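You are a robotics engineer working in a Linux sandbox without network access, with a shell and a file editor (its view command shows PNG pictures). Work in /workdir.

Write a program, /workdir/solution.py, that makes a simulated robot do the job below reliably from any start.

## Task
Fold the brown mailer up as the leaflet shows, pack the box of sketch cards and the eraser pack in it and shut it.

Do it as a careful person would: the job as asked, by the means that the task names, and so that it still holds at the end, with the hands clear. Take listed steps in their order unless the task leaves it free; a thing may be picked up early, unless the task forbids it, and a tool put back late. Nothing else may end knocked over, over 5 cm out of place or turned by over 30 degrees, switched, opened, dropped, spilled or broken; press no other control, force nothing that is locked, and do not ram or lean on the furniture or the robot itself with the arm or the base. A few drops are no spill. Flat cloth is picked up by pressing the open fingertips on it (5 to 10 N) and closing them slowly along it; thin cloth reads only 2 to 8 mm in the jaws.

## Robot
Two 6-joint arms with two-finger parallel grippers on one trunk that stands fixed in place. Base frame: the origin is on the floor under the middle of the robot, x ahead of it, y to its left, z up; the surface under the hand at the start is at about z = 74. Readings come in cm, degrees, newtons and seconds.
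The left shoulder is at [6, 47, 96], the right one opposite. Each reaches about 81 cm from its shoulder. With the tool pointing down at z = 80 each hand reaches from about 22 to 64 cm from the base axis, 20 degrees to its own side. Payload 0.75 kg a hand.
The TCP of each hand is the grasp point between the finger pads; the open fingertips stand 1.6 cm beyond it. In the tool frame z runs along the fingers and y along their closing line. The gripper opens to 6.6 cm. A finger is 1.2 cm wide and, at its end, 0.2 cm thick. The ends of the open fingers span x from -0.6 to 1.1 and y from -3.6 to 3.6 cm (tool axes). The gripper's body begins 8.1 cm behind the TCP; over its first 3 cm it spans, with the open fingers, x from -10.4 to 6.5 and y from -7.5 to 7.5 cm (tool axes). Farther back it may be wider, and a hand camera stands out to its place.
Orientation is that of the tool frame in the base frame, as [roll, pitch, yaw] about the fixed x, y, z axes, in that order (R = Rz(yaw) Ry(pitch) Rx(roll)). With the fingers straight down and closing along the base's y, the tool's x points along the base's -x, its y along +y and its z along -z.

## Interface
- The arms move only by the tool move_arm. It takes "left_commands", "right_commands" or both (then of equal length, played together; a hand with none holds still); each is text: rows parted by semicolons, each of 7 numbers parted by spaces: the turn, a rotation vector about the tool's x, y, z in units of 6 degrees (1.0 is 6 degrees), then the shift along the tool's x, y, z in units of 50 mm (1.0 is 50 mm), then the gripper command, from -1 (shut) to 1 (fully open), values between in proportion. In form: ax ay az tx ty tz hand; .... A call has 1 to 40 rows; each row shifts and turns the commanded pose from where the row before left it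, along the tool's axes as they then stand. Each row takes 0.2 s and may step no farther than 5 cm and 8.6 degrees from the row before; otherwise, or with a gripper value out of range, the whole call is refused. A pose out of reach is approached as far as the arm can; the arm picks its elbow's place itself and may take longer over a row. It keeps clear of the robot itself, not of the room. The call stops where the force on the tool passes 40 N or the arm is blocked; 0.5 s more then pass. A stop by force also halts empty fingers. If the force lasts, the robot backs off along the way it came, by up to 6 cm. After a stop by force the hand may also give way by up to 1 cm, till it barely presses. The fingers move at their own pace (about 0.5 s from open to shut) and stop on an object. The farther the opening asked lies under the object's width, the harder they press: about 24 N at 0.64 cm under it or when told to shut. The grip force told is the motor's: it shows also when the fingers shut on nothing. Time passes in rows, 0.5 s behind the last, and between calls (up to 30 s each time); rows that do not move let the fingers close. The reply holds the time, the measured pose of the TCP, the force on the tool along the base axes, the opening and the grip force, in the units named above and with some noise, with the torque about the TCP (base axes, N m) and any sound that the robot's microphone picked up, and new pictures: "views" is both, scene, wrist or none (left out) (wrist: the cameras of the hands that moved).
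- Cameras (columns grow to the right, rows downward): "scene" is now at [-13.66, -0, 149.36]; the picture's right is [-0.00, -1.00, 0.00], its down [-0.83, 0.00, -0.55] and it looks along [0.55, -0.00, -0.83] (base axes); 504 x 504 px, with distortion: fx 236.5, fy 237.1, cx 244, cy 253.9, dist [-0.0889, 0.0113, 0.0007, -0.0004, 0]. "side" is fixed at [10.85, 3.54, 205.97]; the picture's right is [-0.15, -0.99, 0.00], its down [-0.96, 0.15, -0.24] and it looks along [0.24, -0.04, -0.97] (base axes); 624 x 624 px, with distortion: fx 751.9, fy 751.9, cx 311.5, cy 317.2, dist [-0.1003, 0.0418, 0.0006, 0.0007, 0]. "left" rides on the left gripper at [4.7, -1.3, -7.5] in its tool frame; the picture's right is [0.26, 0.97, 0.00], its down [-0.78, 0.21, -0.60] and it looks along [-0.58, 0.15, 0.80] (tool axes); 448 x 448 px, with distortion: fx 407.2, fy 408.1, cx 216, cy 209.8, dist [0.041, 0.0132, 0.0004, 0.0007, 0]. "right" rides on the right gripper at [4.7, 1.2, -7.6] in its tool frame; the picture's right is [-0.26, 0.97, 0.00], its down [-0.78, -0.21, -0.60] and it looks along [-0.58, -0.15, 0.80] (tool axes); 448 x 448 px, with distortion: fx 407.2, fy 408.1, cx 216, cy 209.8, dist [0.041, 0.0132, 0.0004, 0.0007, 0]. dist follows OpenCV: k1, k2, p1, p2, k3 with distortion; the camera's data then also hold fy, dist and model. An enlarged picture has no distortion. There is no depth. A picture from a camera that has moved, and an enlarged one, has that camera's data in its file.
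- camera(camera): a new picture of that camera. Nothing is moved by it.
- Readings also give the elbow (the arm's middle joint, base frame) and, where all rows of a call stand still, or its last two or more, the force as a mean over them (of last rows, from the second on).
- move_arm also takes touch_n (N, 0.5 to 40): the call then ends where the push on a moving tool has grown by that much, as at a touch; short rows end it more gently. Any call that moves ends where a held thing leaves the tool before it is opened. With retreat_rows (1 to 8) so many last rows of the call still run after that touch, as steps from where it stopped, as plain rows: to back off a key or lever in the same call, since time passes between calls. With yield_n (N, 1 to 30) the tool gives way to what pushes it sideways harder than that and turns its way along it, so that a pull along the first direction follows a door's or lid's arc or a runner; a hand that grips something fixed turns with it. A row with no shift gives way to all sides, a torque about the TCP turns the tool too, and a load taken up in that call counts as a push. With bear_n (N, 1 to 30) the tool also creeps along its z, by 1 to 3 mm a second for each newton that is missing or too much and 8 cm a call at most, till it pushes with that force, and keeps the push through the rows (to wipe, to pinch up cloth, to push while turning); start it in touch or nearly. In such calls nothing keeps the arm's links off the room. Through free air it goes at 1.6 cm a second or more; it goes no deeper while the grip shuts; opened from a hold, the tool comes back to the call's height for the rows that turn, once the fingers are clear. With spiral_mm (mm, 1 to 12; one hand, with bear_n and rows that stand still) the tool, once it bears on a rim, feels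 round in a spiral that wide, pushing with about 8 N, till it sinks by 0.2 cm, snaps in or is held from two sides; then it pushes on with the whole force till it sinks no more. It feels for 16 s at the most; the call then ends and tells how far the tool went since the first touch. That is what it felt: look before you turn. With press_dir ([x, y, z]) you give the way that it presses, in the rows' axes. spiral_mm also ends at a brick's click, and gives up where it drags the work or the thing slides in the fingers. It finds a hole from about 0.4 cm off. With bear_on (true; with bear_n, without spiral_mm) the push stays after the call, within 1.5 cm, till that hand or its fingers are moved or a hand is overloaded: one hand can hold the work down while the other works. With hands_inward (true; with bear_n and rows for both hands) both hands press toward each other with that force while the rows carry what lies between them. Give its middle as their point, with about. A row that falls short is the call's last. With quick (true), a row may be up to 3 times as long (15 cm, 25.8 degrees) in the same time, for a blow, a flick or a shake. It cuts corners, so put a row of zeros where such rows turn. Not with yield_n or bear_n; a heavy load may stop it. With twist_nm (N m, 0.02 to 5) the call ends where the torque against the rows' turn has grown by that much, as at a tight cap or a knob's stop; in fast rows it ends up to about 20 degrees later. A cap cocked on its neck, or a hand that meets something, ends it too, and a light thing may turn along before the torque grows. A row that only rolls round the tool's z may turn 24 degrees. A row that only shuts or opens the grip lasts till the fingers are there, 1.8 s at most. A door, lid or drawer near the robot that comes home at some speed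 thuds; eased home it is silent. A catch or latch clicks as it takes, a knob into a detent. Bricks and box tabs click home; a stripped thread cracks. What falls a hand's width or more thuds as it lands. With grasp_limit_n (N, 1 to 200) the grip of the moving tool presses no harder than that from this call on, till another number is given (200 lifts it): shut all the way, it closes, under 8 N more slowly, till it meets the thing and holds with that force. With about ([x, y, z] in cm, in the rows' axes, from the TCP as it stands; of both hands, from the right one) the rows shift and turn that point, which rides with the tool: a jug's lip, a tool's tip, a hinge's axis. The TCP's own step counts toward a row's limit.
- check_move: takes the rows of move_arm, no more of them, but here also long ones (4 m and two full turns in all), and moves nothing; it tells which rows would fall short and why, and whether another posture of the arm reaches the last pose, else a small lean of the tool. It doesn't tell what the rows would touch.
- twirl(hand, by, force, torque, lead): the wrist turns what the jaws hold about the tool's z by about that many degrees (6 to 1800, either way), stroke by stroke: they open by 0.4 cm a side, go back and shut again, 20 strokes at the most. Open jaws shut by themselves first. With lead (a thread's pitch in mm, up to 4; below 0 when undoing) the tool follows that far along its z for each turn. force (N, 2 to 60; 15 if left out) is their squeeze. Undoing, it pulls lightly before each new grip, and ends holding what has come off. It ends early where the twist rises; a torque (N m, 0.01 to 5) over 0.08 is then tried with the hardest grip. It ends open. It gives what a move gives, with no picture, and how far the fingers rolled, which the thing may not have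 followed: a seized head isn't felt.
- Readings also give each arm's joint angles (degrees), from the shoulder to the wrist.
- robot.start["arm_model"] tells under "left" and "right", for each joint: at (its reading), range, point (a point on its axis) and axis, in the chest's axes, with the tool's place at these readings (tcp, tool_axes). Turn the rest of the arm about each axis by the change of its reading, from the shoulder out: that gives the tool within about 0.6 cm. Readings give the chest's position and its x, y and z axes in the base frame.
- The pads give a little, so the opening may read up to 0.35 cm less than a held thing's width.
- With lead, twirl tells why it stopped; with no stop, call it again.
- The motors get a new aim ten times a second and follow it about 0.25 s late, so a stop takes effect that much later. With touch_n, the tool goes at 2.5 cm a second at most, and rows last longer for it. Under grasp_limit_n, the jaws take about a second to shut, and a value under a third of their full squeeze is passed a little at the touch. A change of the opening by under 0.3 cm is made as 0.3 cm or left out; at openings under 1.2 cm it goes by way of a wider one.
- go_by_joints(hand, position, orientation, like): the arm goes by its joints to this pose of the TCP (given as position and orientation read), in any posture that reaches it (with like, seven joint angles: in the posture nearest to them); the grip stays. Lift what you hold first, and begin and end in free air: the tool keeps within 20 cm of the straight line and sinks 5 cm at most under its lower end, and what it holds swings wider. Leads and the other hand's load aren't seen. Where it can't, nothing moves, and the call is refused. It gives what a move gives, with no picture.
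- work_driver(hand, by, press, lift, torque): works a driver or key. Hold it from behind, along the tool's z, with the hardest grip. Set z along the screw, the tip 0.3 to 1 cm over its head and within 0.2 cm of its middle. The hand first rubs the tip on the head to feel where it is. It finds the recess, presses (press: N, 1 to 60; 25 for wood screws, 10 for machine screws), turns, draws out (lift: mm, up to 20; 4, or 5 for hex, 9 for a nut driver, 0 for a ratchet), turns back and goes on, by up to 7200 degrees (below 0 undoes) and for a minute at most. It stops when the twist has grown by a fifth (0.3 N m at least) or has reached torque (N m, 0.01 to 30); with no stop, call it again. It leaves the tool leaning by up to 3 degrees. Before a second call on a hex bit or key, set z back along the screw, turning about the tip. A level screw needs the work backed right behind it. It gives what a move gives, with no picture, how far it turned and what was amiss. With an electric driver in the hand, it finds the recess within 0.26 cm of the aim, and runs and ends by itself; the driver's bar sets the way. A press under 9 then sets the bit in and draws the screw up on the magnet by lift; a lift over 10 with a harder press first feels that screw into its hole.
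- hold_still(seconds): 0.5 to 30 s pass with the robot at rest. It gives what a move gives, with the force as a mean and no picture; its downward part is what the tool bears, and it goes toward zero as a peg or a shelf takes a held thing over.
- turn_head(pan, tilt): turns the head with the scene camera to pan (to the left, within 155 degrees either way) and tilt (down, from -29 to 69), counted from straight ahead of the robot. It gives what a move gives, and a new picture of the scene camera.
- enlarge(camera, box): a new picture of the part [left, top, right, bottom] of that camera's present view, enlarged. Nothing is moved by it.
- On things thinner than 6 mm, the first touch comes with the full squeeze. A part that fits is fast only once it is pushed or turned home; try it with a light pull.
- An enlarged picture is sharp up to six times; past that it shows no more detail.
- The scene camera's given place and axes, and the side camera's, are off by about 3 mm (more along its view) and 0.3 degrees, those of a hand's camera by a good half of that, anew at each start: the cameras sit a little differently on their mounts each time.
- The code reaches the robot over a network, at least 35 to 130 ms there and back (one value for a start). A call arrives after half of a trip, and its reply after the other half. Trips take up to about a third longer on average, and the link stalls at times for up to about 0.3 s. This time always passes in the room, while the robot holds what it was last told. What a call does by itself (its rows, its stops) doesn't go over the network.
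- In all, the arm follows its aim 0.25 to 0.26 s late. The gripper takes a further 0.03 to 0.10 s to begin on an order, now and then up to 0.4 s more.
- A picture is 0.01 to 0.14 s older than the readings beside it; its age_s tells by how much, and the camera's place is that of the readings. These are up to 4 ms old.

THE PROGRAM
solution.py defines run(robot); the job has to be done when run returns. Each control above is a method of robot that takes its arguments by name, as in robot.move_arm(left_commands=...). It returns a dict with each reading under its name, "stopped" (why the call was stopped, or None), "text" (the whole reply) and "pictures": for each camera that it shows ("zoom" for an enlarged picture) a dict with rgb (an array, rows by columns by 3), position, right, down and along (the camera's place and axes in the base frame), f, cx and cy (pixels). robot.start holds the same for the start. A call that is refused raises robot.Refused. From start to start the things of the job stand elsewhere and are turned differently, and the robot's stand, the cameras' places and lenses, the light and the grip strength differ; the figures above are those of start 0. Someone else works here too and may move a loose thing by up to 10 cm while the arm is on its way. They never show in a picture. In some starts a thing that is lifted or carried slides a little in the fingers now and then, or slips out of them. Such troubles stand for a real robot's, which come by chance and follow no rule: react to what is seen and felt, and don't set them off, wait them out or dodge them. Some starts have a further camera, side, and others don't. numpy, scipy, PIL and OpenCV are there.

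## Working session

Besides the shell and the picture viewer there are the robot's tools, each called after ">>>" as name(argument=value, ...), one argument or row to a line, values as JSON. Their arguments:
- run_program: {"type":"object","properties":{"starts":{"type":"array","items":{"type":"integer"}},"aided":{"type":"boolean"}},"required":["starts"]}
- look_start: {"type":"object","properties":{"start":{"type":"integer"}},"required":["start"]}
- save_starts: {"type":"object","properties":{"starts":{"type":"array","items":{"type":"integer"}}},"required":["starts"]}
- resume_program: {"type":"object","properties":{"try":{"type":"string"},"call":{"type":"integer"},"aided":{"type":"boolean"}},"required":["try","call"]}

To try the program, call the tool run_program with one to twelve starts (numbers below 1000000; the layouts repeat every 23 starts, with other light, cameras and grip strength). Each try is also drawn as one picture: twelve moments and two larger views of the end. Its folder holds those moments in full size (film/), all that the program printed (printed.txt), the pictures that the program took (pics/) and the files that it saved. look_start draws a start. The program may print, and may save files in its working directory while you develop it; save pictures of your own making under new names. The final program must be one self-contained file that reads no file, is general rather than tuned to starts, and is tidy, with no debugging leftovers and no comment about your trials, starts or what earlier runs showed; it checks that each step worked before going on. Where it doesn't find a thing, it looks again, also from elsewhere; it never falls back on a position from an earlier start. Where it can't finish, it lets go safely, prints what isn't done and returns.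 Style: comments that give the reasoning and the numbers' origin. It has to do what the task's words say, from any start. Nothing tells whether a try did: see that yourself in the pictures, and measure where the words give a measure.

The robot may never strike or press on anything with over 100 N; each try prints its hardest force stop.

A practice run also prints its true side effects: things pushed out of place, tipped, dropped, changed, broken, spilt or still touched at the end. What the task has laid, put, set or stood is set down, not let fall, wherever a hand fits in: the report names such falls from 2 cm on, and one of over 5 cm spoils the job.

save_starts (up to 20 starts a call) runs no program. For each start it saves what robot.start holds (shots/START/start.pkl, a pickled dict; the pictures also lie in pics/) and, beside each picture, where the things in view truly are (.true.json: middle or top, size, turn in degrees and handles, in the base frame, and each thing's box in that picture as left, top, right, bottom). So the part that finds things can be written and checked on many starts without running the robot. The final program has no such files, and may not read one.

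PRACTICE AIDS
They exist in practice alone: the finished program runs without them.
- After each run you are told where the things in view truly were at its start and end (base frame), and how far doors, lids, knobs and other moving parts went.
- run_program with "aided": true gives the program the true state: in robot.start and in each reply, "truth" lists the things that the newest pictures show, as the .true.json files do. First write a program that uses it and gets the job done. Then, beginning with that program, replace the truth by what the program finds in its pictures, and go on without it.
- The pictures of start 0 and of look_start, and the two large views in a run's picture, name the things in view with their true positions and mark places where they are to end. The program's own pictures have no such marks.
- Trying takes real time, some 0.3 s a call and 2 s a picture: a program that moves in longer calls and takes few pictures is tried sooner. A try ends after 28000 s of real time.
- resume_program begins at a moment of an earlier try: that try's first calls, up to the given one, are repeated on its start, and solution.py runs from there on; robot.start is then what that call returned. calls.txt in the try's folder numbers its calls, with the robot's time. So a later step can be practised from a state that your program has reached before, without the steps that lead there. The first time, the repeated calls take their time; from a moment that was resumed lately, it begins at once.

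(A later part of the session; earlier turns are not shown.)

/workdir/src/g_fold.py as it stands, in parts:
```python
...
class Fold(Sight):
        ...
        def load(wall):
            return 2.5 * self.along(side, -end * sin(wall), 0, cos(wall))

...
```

```bash
cd /workdir && cat dev/harness.py dev/dry.py dev/mk.sh dev/log.sh dev/mont.py dev/fake.py; nproc; free -g
```

```text
# ---- development harness
import pickle, glob, os, copy, traceback
np.set_printoptions(precision=2, suppress=True, linewidth=200)
TN={'front wall':'front','back wall':'back','lid':'lid'}
for _s in SIDES:
    for _a,_b in (('outer wall','outer'),('wall top','rim'),('inner wall','inner'),('front ear','front ear'),('back ear','back ear'),('lid wing','wing')): TN[NAME[_s]+' '+_a]=(_b,_s)
def short(n): return n if isinstance(n,str) else ''.join(w[0] for w in n[0].split()).upper()+{'outer':'u','rim':'m','inner':'n','wing':'g'}.get(n[0],'')+'LR'[n[1]<0].lower()
class Tap:
    def __init__(s,robot,n=0):
        s._r=robot; s.start=robot.start; s.Refused=robot.Refused; s.n=n; s.truth={}; s.fresh={}; s.t=0; s.note(robot.start)
    def note(s,r):
        s.t=r.get('t',s.t)
        for t in r.get('truth') or []:
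            n=t['name'].replace('brown mailer ',''); n=TN.get(n,'tuck' if 'tuck' in n else n); s.truth[n]=t; s.fresh[n]=s.n
        if r.get('stopped') or 'heard' in r.get('text',''): LOG('   keys',[k for k in r if not k.startswith(('left_','right_'))])
        if 'text' in r:
            for l in r['text'].split('\n'):
                if l and not l.startswith(('left_','right_','left joints','right joints','t:','chest','head','picture')) and 'it has an f' not in l and 'stops so far' not in l and 'truth' not in l: LOG('   >>',l[:200])
    def __getattr__(s,name):
        def f(**k):
            s.n+=1; r=getattr(s._r,name)(**k); s.note(r); return r
        return f
_LOGF=[None]
def LOG(*a):
    if _LOGF[0] is None: _LOGF[0]=open('log.txt','w')
    print(*a,file=_LOGF[0],flush=True)
def true_M(job):
    t=job.robot.truth['brown mailer']; return flat_pose(t['centre'][0],t['centre'][1],74.,t['yaw']+90)
def true_angles(job): return {k:v['now'] for k,v in job.robot.truth.items() if 'now' in v}
def T(job,label='',cam='scene',half=20):
    if cam=='scene': job.zoom(apply(job.M,[2,0,3]),half)
    elif cam=='side':
        c=View(job.side_pic); Q=apply(inv(c.given),apply(job.M,[2,0,3])); x,y=c.pixels(Q); d=half/Q[2]*c.f[0]
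        job.robot.enlarge(camera='side',box=[int(x-d),int(y-d),int(x+d),int(y+d)])
    elif cam: job.robot.camera(camera=cam)
    R=job.robot; t=R.truth.get('brown mailer')
    if t: LOG('T#%d'%R.n,label,t['centre'],t['yaw']+90,'tilt',t['tilt'],' '.join('%s=%.0f%s'%(short(k),v['now'],'' if R.fresh[k]==R.n else '?') for k,v in sorted(R.truth.items(),key=lambda kv:str(kv[0])) if 'now' in v and abs(v['now'])>.5))
def S(job,*sides):
    for s in sides:
        h=job.arms[s]; Mi=inv(job.M)
        LOG('  #%d'%job.robot.n,NAME[s][0],'at',(Mi@h.now)[:3,3],'lag',Mi[:3,:3]@h.lag,'F',Mi[:3,:3]@h.force,'o',h.width,'w%d'%h.q_read[4])
def save(job,name):
    r=job.robot; job.robot=job.arms.robot=None
    pickle.dump((to_plain(job.__dict__),r.n,r.truth),open('state_%s.pkl'%name,'wb')); job.robot=job.arms.robot=r
    LOG('saved',name,'call',r.n,'t',r.t)
def to_plain(o):
    if isinstance(o,dict): return {k:to_plain(v) for k,v in o.items()}
    if isinstance(o,(list,tuple)): return type(o)(to_plain(v) for v in o)
    if type(o).__name__ in globals() and hasattr(o,'__dict__'): return {'__cls__':type(o).__name__,'d':to_plain(o.__dict__)}
    return o
def from_plain(o):
    if isinstance(o,dict):
        if '__cls__' in o:
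            x=object.__new__(globals()[o['__cls__']]); x.__dict__=from_plain(o['d']); return x
        return {k:from_plain(v) for k,v in o.items()}
    if isinstance(o,(list,tuple)): return type(o)(from_plain(v) for v in o)
    return o
def load(robot,cls,run,name):
    d,n,truth=pickle.load(open(glob.glob('/workdir/runs/%s*/state_%s.pkl'%(run,name))[0],'rb'))
    job=object.__new__(cls); job.__dict__=from_plain(d); job.robot=job.arms.robot=Tap(robot,n)
    job.arms.__dict__.setdefault('carrying',False); job.arms.__dict__.setdefault('clicks',0)
    for k,v in truth.items(): job.robot.truth.setdefault(k,v); job.robot.fresh.setdefault(k,0)
    return job
def fresh(robot,cls):
    job=cls(Tap(robot)); job.side_pic=robot.start['pictures'].get('side'); return job
T_=T
def noted(job,angles): return lambda f:f
def Q(job,s,label=''):
    h=job.arms[s]; LOG('  q',label,h.q_read.astype(int),'err',h.q_goal-h.q_read,'way',h.way.round(0).astype(int),'lag',h.lag,'F',h.force)
def truth_pose(job):
    R=job.robot; A=[];B=[]; F=panel_frames(true_angles(job))
    for k,t in R.truth.items():
        if 'pivot' in t and R.fresh[k]==R.n and k in PANELS and (PANELS[k].parent=='floor' or k[0] in('rim','inner') and abs(R.truth.get(('outer',k[1]),{}).get('now',99))<5):
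            A.append(apply(F[PANELS[k].parent],PANELS[k].hinge)[:2]); B.append(t['pivot'][:2])
    t=R.truth['brown mailer']; A=np.array(A+[[0,0]]); B=np.array(B+[t['centre'][:2]])
    f=lambda x:np.r_[(A@turn(Z,x[2])[:2,:2].T+x[:2]-B).ravel()/.04,(x[2]-t['yaw']-90)/.3]
    return least_squares(f,[*t['centre'][:2],t['yaw']+90],loss='soft_l1').x
def sync(job,label='',off=(-.67,0,-.45)):
    T(job,label); x=truth_pose(job)+off; job.M=flat_pose(x[0],x[1],74,x[2]); job.angles=true_angles(job)
def true_item(job,name,off=(-.67,0)):
    t=job.robot.truth[name]; return flat_pose(t['centre'][0]+off[0],t['centre'][1]+off[1],74,t['yaw'])
def carry(job,side,A,B,G):
    """prototype: item poses A, B; grip G in the item's frame"""
    job.come({side:[shifted(A@G,12*Z),shifted(A@G,3*Z)]},OPEN)
    job.arms.move({side:A@G},speed=1); job.arms.move({},grip={side:0},grasp_limit_n=10); S(job,side)
    job.arms.move({side:[shifted(A@G,6*Z),shifted(B@G,6*Z),shifted(B@G,.8*Z)]},speed=2); job.arms.move({side:B@G},speed=.5); S(job,side)
    job.arms.move({},grip={side:OPEN},grasp_limit_n=200); job.leave(side,shifted(B@G,10*Z))
#!/usr/bin/env python3
"""dry.py <<EOF ... script using j ... EOF : runs the program's motions with ideal arms and reports tight places."""
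import sys; sys.path.insert(0,'/workdir/dev'); import fake,numpy as np,cv2,traceback,pickle
G=fake.source(); globals().update({k:v for k,v in G.items() if k[0]!='_'})
NOTES=[]; SHOTS=[]
def noted(job,angles):
    def deco(f):
        def g(*a,**k):
            T=f(*a,**k); NOTES.append((T,angles(*a,**k))); return T
        return g
    return deco
G['noted']=noted
for n in ('S','T_','T','LOG','sync'): globals()[n]=G[n]=lambda *a,**k:None
def hand_cloud(T,o,k=3): return np.vstack([apply(P,fake.PARTS[a]['S'][::k]) for a,P in fake.part_poses(T,o).items()])
def card_gaps(M,ang,T,o):
    F=panel_frames(ang); PP=fake.part_poses(T,o); out={}; c=apply(T,[0,0,-11])
    tips=[apply(T,[0,sg*o/2,0]) for sg in (1,-1)]
    for n in F:
        W=apply(M@F[n],fake.panel_samples(G,n)); W=W[np.linalg.norm(W-c,axis=1)<15]
        if not len(W): continue
        for a,P in PP.items():
            V=W[np.linalg.norm(W-tips[a=='f-'],axis=1)>1.7] if a[0]=='f' else W
            if len(V):
                d=fake.sd(a,P,V).min()-.125
                if d<(.1 if a[0]=='f' else 1.0): out[short(n)+'/'+(a[0] if a[0]=='f' else a)]=min(d,out.get(short(n)+'/'+a[0],9))
    return out
class DryArms(Arms):
    def __init__(s,job):
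        s.job=job; s.hands=fake.hands(G); s.quiet=False
        for k,h in s.hands.items():
            A=job.parked(k); h.q_goal=h.q_read=h.inverse(A,h.at); h.opening=h.width=OPEN; h.sag=np.zeros(6)
    def play(s,rows,options):
        rows={k:[x[:2] for x in r] for k,r in rows.items()}; n=len(next(iter(rows.values()))); bad={}
        def low(key,v,i):
            if v<bad.get(key,(99,))[0]: bad[key]=(v,i)
        for i in range(n):
            for k,r in rows.items():
                h=s[k]; T,o=r[i]; q=h.inverse(T,h.q_goal); t=NAME[k][0]+':'
                if np.abs(q-h.q_goal).max()>22: low(t+'jump',-np.abs(q-h.q_goal).max(),i)
                h.q_goal=h.q_read=q; h.opening=h.width=o
                reach=norm(T[:3,3]-21.55*T[:3,2]-[6,k*47,96]); m=np.minimum(q-h.limits[:,0],h.limits[:,1]-q)
                if reach>57.5: low(t+'reach',58.5-reach,i)
                if m.min()<10: low(t+'limit%d'%(m.argmin()+1),m.min(),i)
                if q[4]<15: low(t+'pitch',q[4],i)
            if s.quiet or (i%2 and i<n-1): continue
            ang=dict(s.job.angles)
            for k,r in rows.items():
                if NOTES:
                    d=[norm(N[:3,3]-r[i][0][:3,3])+norm(N[:3,:3]-r[i][0][:3,:3]) for N,_ in NOTES]
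                    if min(d)<1: ang.update(NOTES[int(np.argmin(d))][1])
            for k,h in s.hands.items():
                T,o=h.goal,h.opening; t=NAME[k][0]+':'
                if k in rows or ang!=s.job.angles:
                    for key,v in card_gaps(s.job.M,ang,T,o).items(): low(t+key,v,i)
                if k in rows:
                    d,a,w=fake.hand_room(T,o)
                    if d<(1.5 if w=='plate' else .8): low(t+w+'/'+a,d,i)
            hh=fake.hand_hand(s[1].goal,s[1].opening,s[-1].goal,s[-1].opening)
            if hh[0]<2.5: low('HH/%s/%s'%hh[1:],hh[0],i)
            s.last=ang
        if bad:
            fr=[f for f in traceback.extract_stack() if f.name not in('move','play','<module>')]
            print('%s:%s [%d]'%(fr[-1].name if fr else '',(fr[-1].lineno if fr else 0),n),' '.join('%s=%.1f@%d'%(k,*v) for k,v in bad.items()))
        return {'stopped':None}
    def take(s,reply,moved): pass
class Dummy:
    def __getattr__(s,n): return lambda **k:{}
def dry(cls,x=34,angles=None):
    j=object.__new__(cls); j.M=flat_pose(x,0,74,0); j.angles=dict(angles or {}); j.arms=DryArms(j); j.robot=Dummy(); j.dry=True; return j
def snap(j,ang=None): SHOTS.append((j.M,{**j.angles,**(ang or {})},[(h.goal,h.opening) for h in j.arms.hands.values()]))
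exec(sys.stdin.read())
if SHOTS: cv2.imwrite('/workdir/pics/m.png',np.vstack([fake.draw(G,M,a,h,size=300) for M,a,h in SHOTS])[...,::-1])
#!/bin/bash
# build a development solution.py from src/*, the harness and the experiment on stdin
cd /workdir; cat src/[a-y]_*.py dev/harness.py - > solution.py; python3 -m py_compile solution.py; rm -rf __pycache__
#!/bin/bash
cd /workdir; n=$(ls runs | tail -1 | cut -c1-3); for d in runs/${1:-$n}_*; do echo "== $d"; cat $d/log.txt 2>/dev/null; done; date +%H:%M
#!/usr/bin/env python3
"""mont.py run cols size name-patterns... -> pics/m.png"""
import sys,glob,os
from PIL import Image, ImageDraw, ImageEnhance
import numpy as np
run=sys.argv[1]
if run=='last': run=sorted(glob.glob('/workdir/runs/*'))[-1]
elif not os.path.isdir(run): run=sorted(glob.glob('/workdir/runs/'+run+'*'))[-1]
cols=int(sys.argv[2]); size=int(sys.argv[3])
fs=[]
for p in sys.argv[4:]:
    fs+=sorted(glob.glob(f'{run}/pics/{p}*.png'))+sorted(glob.glob(f'{run}/{p}*.png'))+sorted(glob.glob(f'{run}/{p}*.jpg'))
gam=float(os.environ.get('GAM',0.75))
n=len(fs); rows=(n+cols-1)//cols
o=Image.new('RGB',(cols*size,rows*size))
for k,f in enumerate(fs):
    im=Image.open(f).convert('RGB'); s=size/max(im.size); im=im.resize((int(im.size[0]*s),int(im.size[1]*s)),Image.LANCZOS)
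    im=Image.fromarray((255*(np.asarray(im)/255.)**gam).astype(np.uint8))
    ImageDraw.Draw(im).text((3,3),os.path.basename(f)[:-4],fill=(255,255,0))
    o.paste(im,((k%cols)*size,(k//cols)*size))
o.save(os.environ.get('OUT','/workdir/pics/m.png')); print(run,n,o.size)
"""Offline stand-in: ideal kinematics, joint limits, clearances, drawings."""
import sys,glob,pickle,numpy as np,cv2
from scipy.spatial import ConvexHull, cKDTree
def _box(x,y,z): return np.array([[a,b,c] for a in x for b in y for c in z],float)
def _finger(sg):
    P=[]
    for z,x0,x1,y0,y1 in ((0,-.6,.6,0,.2),(-5.3,-2.25,1.95,.42,2.4),(-6.6,-2.85,2.6,.55,2.6),(-9,-2.1,1.9,.55,2.6)):
        P+=list(_box((x0,x1),(sg*y0,sg*y1),(z,)))
    return np.array(P)
def _hull(P):
    h=ConvexHull(P); S=[]
    for s in h.simplices:
        a,b,c=P[s]; n=int(max(np.linalg.norm(a-b),np.linalg.norm(a-c),np.linalg.norm(b-c))/.7)+1
        S+=[a+(b-a)*i/n+(c-a)*k/n for i in range(n+1) for k in range(n+1-i)]
    S=np.array(S); S=S[np.unique(np.round(S/.35).astype(int),axis=0,return_index=True)[1]]
    return dict(P=P,eq=h.equations,S=np.vstack([S,P]),tri=h.simplices)
PARTS={'f+':_hull(_finger(1)),'f-':_hull(_finger(-1)),'rail':_hull(np.vstack([_box((-1.9,1.9),(-7.5,7.5),(-8.9,-11.7)),_box((-3.9,2.9),(-2.2,2.2),(-10.2,-12))])),
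 'd405':_hull(np.array([[x,y,z] for z,x in ((-11.2,-10.5),(-13.7,-11.7),(-15.6,-7.3),(-15,-3.8),(-13,-3.8),(-12.6,-6.5)) for y in (-2.2,2.2)])),
 'cam':_hull(np.array([[x,y,z] for z,x in ((-8.6,5.4),(-9.8,6.4),(-11,4.7),(-9.8,3.8)) for y in (-2.4,2.4)])),
 'wrist':_hull(np.array([[3.8*np.cos(a),3.8*np.sin(a),z] for a in np.arange(8)*np.pi/4 for z in (-12,-24)]))}
def part_poses(T,o):
    out={}
    for n in PARTS:
        D=np.eye(4); D[1,3]={'f+':o/2,'f-':-o/2}.get(n,0); out[n]=T@D
    return out
def _ap(T,P): return P@T[:3,:3].T+T[:3,3]
def sd(n,T,W):
    Q=(W-T[:3,3])@T[:3,:3]; e=PARTS[n]['eq']; return (Q@e[:,:3].T+e[:,3]).max(1)
def hand_hand(Ta,oa,Tb,ob):
    A,B=part_poses(Ta,oa),part_poses(Tb,ob); best=(99,)
    for a in A:
        W=_ap(A[a],PARTS[a]['S'][::2])
        for b in B:
            if np.linalg.norm(W.mean(0)-_ap(B[b],PARTS[b]['P']).mean(0))>20: continue
            d=sd(b,B[b],W).min()
            if d<best[0]: best=(round(float(d),1),a,b)
    return best
def hand_room(T,o):
    best=(99,); fb=99
    for a,P in part_poses(T,o).items():
        W=_ap(P,PARTS[a]['S'])
        pl=np.maximum(W[:,0]-18.3,W[:,2]-82.2).min()
        if pl<best[0]: best=(round(float(pl),1),a,'plate')
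        t=W[:,2].min()-74
        if a[0]!='f' and t<best[0]: best=(round(float(t),1),a,'table')
    return best
_PS={}
def panel_samples(G,name):
    if name not in _PS:
        o=G['PANELS'][name].outline; lo,hi=o.min(0),o.max(0)
        P=[(u,v) for u in np.arange(lo[0],hi[0],.4) for v in np.arange(lo[1],hi[1],.4) if cv2.pointPolygonTest(o.astype(np.float32),(float(u),float(v)),False)>=0]
        for a,b in zip(o,np.roll(o,-1,0)):
            n=int(np.linalg.norm(a-b)/.2)+1; P+=[a+(b-a)*i/n for i in range(n)]
        _PS[name]=np.c_[np.array(P),np.full(len(P),.125)]
    return _PS[name]
def hand_card(G,M,ang,T,o,lim=.6):
    F=G['panel_frames'](ang); out=[]
    PP=part_poses(T,o)
    for n in F:
        W=_ap(M@F[n],panel_samples(G,n))
        for a,P in PP.items():
            d=sd(a,P,W).min()-.125
            if d<lim: out.append((n,a,round(float(d),2)))
    return out
def draw(G,M,ang,hands,views=((0,0),(90,0),(0,89),(35,35)),size=380,half=20,centre=(2,0,7),label=''):
    """views: (azimuth, elevation); azimuth 0 looks from the robot, 90 from the left"""
    F=G['panel_frames'](ang); polys=[]; Mi=np.linalg.inv(M)
    for n,p in G['PANELS'].items():
        polys.append((_ap(F[n],np.c_[p.outline,np.full(len(p.outline),.125)]),(215,170,110),1))
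    for k,(T,o) in enumerate(hands):
        for a,P in part_poses(Mi@T,o).items():
            W=_ap(P,PARTS[a]['P'])
            for t in PARTS[a]['tri']: polys.append((W[t],(110,130,220) if k==0 else (220,110,120),0))
    ims=[]
    for az,el in views:
        az,el=np.radians([az,el]); fw=np.array([np.cos(az)*np.cos(el),-np.sin(az)*np.cos(el),-np.sin(el)]); r=np.array([-np.sin(az),-np.cos(az),0]); dn=np.cross(fw,r)
        im=np.full((size,size,3),245,np.uint8); zb=np.full((size,size),1e9); s=size/2/half; yy,xx=np.mgrid[:size,:size]; edges=[]
        for P,c,e in polys:
            Q=np.c_[(P-centre)@r*s+size/2,(P-centre)@dn*s+size/2,(P-centre)@fw]
            nrm=np.sum(np.cross(Q,np.roll(Q,-1,0)),0); n3=np.sum(np.cross(P,np.roll(P,-1,0)),0); n3/=np.linalg.norm(n3)+1e-9
            if e: edges.append(Q)
            if abs(nrm[2])<1e-3: continue
            m=np.zeros((size,size),np.uint8); cv2.fillPoly(m,[np.round(Q[:,:2]).astype(np.int32)],1); iy,ix=np.nonzero(m)
            z=np.clip(Q[0,2]-(nrm[0]*(ix-Q[0,0])+nrm[1]*(iy-Q[0,1]))/nrm[2],Q[:,2].min(),Q[:,2].max()); ok=z<zb[iy,ix]
            zb[iy[ok],ix[ok]]=z[ok]; im[iy[ok],ix[ok]]=np.array(c)*(.6+.4*abs(n3@[.3,.5,.81]))
        for Q in edges:
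            for a,b in zip(Q,np.roll(Q,-1,0)):
                L=a+(b-a)*np.linspace(0,1,int(np.linalg.norm((a-b)[:2]))+2)[:,None]; ix,iy=np.round(L[:,:2]).astype(int).T
                ok=(ix>=0)&(iy>=0)&(ix<size)&(iy<size); ix,iy,z=ix[ok],iy[ok],L[ok,2]; vis=z<zb[iy,ix]+.4
                im[iy[vis],ix[vis]]=(60,30,0); h=~vis&(np.arange(len(ix))%4==0); im[iy[h],ix[h]]=(120,80,40)
        ims.append(im)
    im=np.hstack(ims); cv2.putText(im,label,(3,14),0,.45,(0,0,0),1); return im
def source():
    G={}
    exec(''.join(open(f).read() for f in sorted(glob.glob('/workdir/src/[a-y]_*.py')))+open('/workdir/dev/harness.py').read(),G); return G
def hands(G):
    st=pickle.load(open('/workdir/shots/2/start.pkl','rb')); return {s:G['Hand'](s,st) for s in (1,-1)}
def reach(G,h,T,via=None):
    """joint angles reached by a straight move from the parked pose"""
    A=via if via is not None else G['pose']([32,h.side*27,100],G['aim'](h.side,10,0,-60)); q=h.inverse(A,h.at)
    for f in np.linspace(0,1,12): q=h.inverse(G['between'](A,T,f),q)
    w=T[:3,3]-21.55*T[:3,2]-[6,h.side*47,96]
    bad=(q<h.limits[:,0]+4).any() or (q>h.limits[:,1]-4).any() or np.linalg.norm(w)>59
    return ('BAD ' if bad else '')+'r=%.1f q=%s'%(np.linalg.norm(w),q.astype(int))
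2
               total        used        free      shared  buff/cache   available
Mem:               3           0           3           0           0           3
Swap:              0           0           0
```

```bash
cd /workdir && ls runs | tail -3; ls runs/051*; ls runs/051*/pics | head; cat runs/051*/log.txt | head -40; python3 - <<'EOF'
import json,glob
for f in sorted(glob.glob('/workdir/shots/2/**/*scene*.true.json',recursive=True)):
    for t in json.load(open(f)) if isinstance(json.load(open(f)),list) else json.load(open(f)).get('truth',[]): print(t)
    break
EOF
ls shots/2 shots/2/pics; cat dev/exp_shut.py | head -40
```

```text
049_start2
050_start2
051_start2
calls.txt
film
film.png
log.txt
pics
printed.txt
solution.py
state_shut.pkl
413_zoom.json
413_zoom.png
415_zoom.json
415_zoom.png
417_zoom.json
417_zoom.png
419_zoom.json
419_zoom.png
422_zoom.json
422_zoom.png
  #344 r at [-3.44 -2.04  6.67] lag [-0.09  0.04 -0.14] F [0.2 0.5 6. ] o 3.77 w26
T#345 clamp [ 74.  112.    3.    3.4] 3.8 [48.2, 0.0, 74.1] 2.0 tilt 0 BEr=90? BEl=90? FEr=90? FEl=90 Inr=92 Inl=93 Our=90 Oul=90 Rmr=87 Rml=87 Wgr=88 Wgl=88 back=90? front=90 lid=72 tuck=112
  #346 r at [-4.16 -2.54  7.08] lag [-0.54  0.54 -0.09] F [-4.24 -5.16  3.8 ] o 5.52 w30
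T#347 opened [48.2, 0.0, 74.1] 2.0 tilt 0 BEr=90? BEl=90? FEr=90 FEl=90 Inr=92 Inl=93 Our=90? Oul=90 Rmr=87 Rml=87 Wgr=88 Wgl=88 back=90? front=88 lid=71 tuck=100
  #348 r at [-4.67 -2.48  4.95] lag [-0.57  0.48  0.03] F [-2.13 -3.38  5.6 ] o 5.54 w32
T#349 down [48.2, 0.0, 74.1] 2.0 tilt 0 BEr=90? BEl=90? FEr=90? FEl=90 Inr=92 Inl=92 Our=90 Oul=90 Rmr=87 Rml=87 Wgr=89 Wgl=88 back=90? front=89 lid=89 tuck=90
  #350 r at [-4.66 -2.46  4.7 ] lag [-0.58  0.46  0.28] F [-1.22 -2.39 12.3 ] o 5.52 w33
T#351 pressed [48.2, 0.0, 74.1] 2.0 tilt 0 BEr=90? BEl=90? FEr=90? FEl=90 Inr=92 Inl=92 Our=90 Oul=90 Rmr=87 Rml=87 Wgr=89 Wgl=88 back=90? front=89 lid=91 tuck=89
T#355 shut [48.3, 0.1, 74.1] 2.0 tilt 0 BEr=90? BEl=90? FEr=90? FEl=90 Inr=92 Inl=92 Our=90 Oul=90 Rmr=87 Rml=87 Wgr=89 Wgl=88 back=91? front=89? lid=92? tuck=88?
T#356  [48.3, 0.1, 74.1] 2.0 tilt 0 BEr=90? BEl=90? FEr=90 FEl=90 Inr=92? Inl=92 Our=90 Oul=90 Rmr=87 Rml=87 Wgr=89 Wgl=88 back=91? front=89? lid=92? tuck=88?
T#358 later [48.3, 0.1, 74.1] 2.0 tilt 0 BEr=90? BEl=90? FEr=90 FEl=90 Inr=92? Inl=92 Our=90 Oul=90 Rmr=87 Rml=87 Wgr=89 Wgl=88 back=91? front=89? lid=92? tuck=88?
saved shut call 358 t 865.7
shots/2:
pics
start.pkl

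shots/2/pics:
000_left.json
000_left.png
000_left.true.json
000_right.json
000_right.png
000_right.true.json
000_scene.json
000_scene.png
000_scene.true.json
000_side.json
000_side.png
000_side.true.json
def shut(self,side=RIGHT,v=2.0,L=52):
    def spots(l,b,a,r):
        ang={**self.angles,'lid':l,'tuck':b}
        return folded('lid',ang,22.65-a,v,-CARD/2),folded('tuck',ang,22.65+r,v,-CARD/2)
    def gap(l,b,a,r): 
        A,B=spots(l,b,a,r); return min(6.2,norm(A-B))
    def turned(lean): return turn(Y,lean)@aim(LEFT,np.interp(lean,(-25,0),(14,24)),0,-90)
    @noted(self,lambda l,b,*m:{'lid':l,'tuck':b})
    def at(l,b,a,r):
        A,B=spots(l,b,a,r); lean=min(np.interp(l,(30,L),(-6,4)),np.degrees(np.arctan2(B[2]-A[2],A[0]-B[0])))
        return self.M@mirrored(side,finger(pose(B,turned(lean)),min(6.2,norm(A-B)),-X))
    def go(part,push):
        self.arms.move({side:[at(*p) for p in part]},grip={side:[gap(*p) for p in part]},push={side:push},speed=.5)
        S(self,side); T_(self,'clamp %s %.1f'%(np.array(part[-1]),gap(*part[-1])))
    l0,b0=self.angles['lid'],self.angles['tuck']
    first=at(l0,b0,3.0,1.2)
    self.come({side:[shifted(first,3.5*Z),shifted(first,1.2*Z)]},gap(l0,b0,3,1.2))
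    self.arms.move({side:[first,first]},push={side:[0*Z,-3*Z]},speed=.5)
    go([(l,b0+25,3,1.2) for l in steps(l0,L,7)],-3*Z)
    self.angles.update({'lid':L,'tuck':b0+25,('wing',1):88,('wing',-1):88})
    H=self.place(-side,-.5,9.15,5.6,aim(-side,20,-3,90))
    self.come({-side:[shifted(H,self.along(-side,0,4,6)),shifted(H,self.along(-side,0,1,1))]},0)
    self.arms.move({-side:[shifted(H,.6*Z),H,H]},push={-side:[0*Z,0*Z,-16*Z]},speed=.5); S(self,-side); T_(self,'held')
    go([(L,b0+22,3,2.4),(L,b0+22,3,3.4)],-2*Z)
    go([(L,b,3,3.4) for b in steps(b0+22,90,8)],self.along(side,1.5,0,-1.5))
    go([(L,b,3,3.4) for b in steps(90,116,8)],self.along(side,2,0,-1.5))
    go([(l,116,3,3.4) for l in steps(L,64,5)],self.along(side,2,0,-2))
    go([(l,112,3,3.4) for l in steps(64,72,4)],self.along(side,1.5,0,-2))
    S(self,-side)
    return
    @noted(self,lambda l,*m:{'lid':l,'tuck':95})
    def on(l,lean,o):
        return self.M@mirrored(side,finger(pose(spots(l,90,3,3)[0],turned(lean)),o,X))
    self.arms.move({side:on(73,-22,5.5)},grip={side:5.5},speed=.5); S(self,side); T_(self,'opened')
    self.arms.move({side:[on(80,-15,5.5),on(90,-12,5.5)]},push={side:[-5*Z,-8*Z]},speed=.4,rest=2); S(self,side); T_(self,'down')
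    self.arms.move({},push={side:-14*Z},rest=2); S(self,side); T_(self,'pressed')
    self.robot.hold_still(seconds=14)
    self.unhold(side)
```

```bash
cd /workdir && cat shots/2/pics/000_scene.true.json | head -c 3000; echo; grep -h -i "click\|keys" runs/03[6-9]*/log.txt | head; cat runs/051*/pics/413_zoom.json; cat runs/051*/calls.txt | tail -5; du -sh runs; df -h /workdir | tail -1
```

```text
{"time_s": 0.0, "things": [{"name": "brown mailer", "centre": [36.1, 1.2, 74.1], "size": [18.6, 11.8, 0.3], "yaw": -97.0, "tilt": 0, "foot_top_z": [74.0, 74.3], "box": [222, 211, 289, 253]}, {"name": "box of sketch cards", "centre": [46.7, -21.0, 74.9], "size": [9.2, 5.6, 1.8], "yaw": 114.0, "tilt": 0, "foot_top_z": [74.0, 75.8], "box": [310, 195, 345, 220]}, {"name": "brown mailer inside", "top": [36.5, 1.1, 74.3], "size": [14.2, 9.1], "yaw": -97.0}, {"name": "eraser pack", "centre": [49.8, 29.0, 74.9], "size": [5.6, 4.0, 1.8], "yaw": 160.0, "tilt": 0, "foot_top_z": [74.0, 75.8], "box": [165, 181, 185, 200]}, {"name": "brown mailer right wall top", "centre": [34.3, -13.7, 74.1], "moves": "turns", "axis": [-0.99, 0.12, 0.0], "pivot": [34.3, -13.4, 74.1], "now": 0.0, "shut_open": [90.0, 0.0], "box": [303, 224, 308, 256]}, {"name": "brown mailer right outer wall", "centre": [34.7, -10.7, 74.1], "moves": "turns", "axis": [-0.99, 0.12, 0.0], "pivot": [35.0, -8.1, 74.1], "now": -0.0, "shut_open": [90.0, 0.0], "box": [283, 220, 306, 257]}, {"name": "brown mailer right inner wall", "centre": [34.0, -16.6, 74.1], "handles": [[33.7, -18.4, 74.1]], "moves": "turns", "axis": [-0.99, 0.12, 0.0], "pivot": [34.3, -14.0, 74.1], "now": 0.0, "shut_open": [90.0, 0.0], "box": [304, 225, 325, 259]}, {"name": "brown mailer right front ear", "centre": [26.3, -9.3, 74.1], "handles": [[26.5, -11.5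, 74.1]], "moves": "turns", "axis": [-0.99, 0.12, 0.0], "pivot": [26.4, -6.7, 74.1], "now": -0.0, "shut_open": [90.0, 0.0], "box": [281, 254, 302, 270]}, {"name": "brown mailer right back ear", "centre": [43.1, -11.3, 74.1], "handles": [[42.4, -13.4, 74.1]], "moves": "turns", "axis": [-0.99, 0.12, 0.0], "pivot": [43.6, -8.8, 74.1], "now": 0.0, "shut_open": [90.0, 0.0], "box": [288, 208, 306, 223]}, {"name": "brown mailer left front ear", "centre": [29.1, 13.7, 74.1], "handles": [[29.7, 15.7, 74.1]], "moves": "turns", "axis": [0.99, -0.12, 0.0], "pivot": [28.6, 11.1, 74.1], "now": -0.0, "shut_open": [90.0, 0.0], "box": [202, 240, 223, 258]}, {"name": "brown mailer left outer wall", "centre": [37.5, 13.1, 74.1], "moves": "turns", "axis": [0.99, -0.12, 0.0], "pivot": [37.2, 10.4, 74.1], "now": -0.0, "shut_open": [90.0, 0.0], "box": [204, 209, 231, 243]}, {"name": "brown mailer left wall top", "centre": [37.9, 16.1, 74.1], "moves": "turns", "axis": [0.99, -0.12, 0.0], "pivot": [37.8, 15.7, 74.1], "now": 0.0, "shut_open": [90.0, 0.0], "box": [203, 210, 213, 239]}, {"name": "brown mailer front wall", "centre": [27.6, 2.2, 74.1], "moves": "turns", "axis": [0.12, 0.99, 0.0], "pivot": [30.2, 1.9, 74.1], "now": 0.0, "shut_open": [90.0, 0.0], "box": [218, 242, 283, 269]}, {"name": "brown mailer left inner wall", "centre": [38.2, 19.0, 74.1], "handles": [[38.4, 20.8, 74.1]], "moves": "turns", "axis": [0.99, -0.12, 0.0], "pivot": [37.9, 16.4, 74.1], "now": 0.0, "shut_open": [90.0, 0.0], "box": [186, 208, 212, 238]}, {"name": "brown mailer back wall", "centre": [44.6, 0.2, 74.1], "moves": "t
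   >> heard: click, click
   >> heard: click, click
   >> heard: click, click
{"position": [0.5, -21.29, 198.36], "right": [0.5732, -0.8194, 0.0], "down": [-0.7496, -0.5244, -0.4038], "along": [0.3309, 0.2315, -0.9148], "f": 2052.2, "cx": 149.5, "cy": 291.9, "age_s": 0.032}354 839.9 s move_arm
355 840.0 s enlarge
356 840.1 s enlarge
357 865.7 s hold_still
358 865.8 s enlarge
702M	runs
/dev/vda        252G  2.1G   80G   3% /
```

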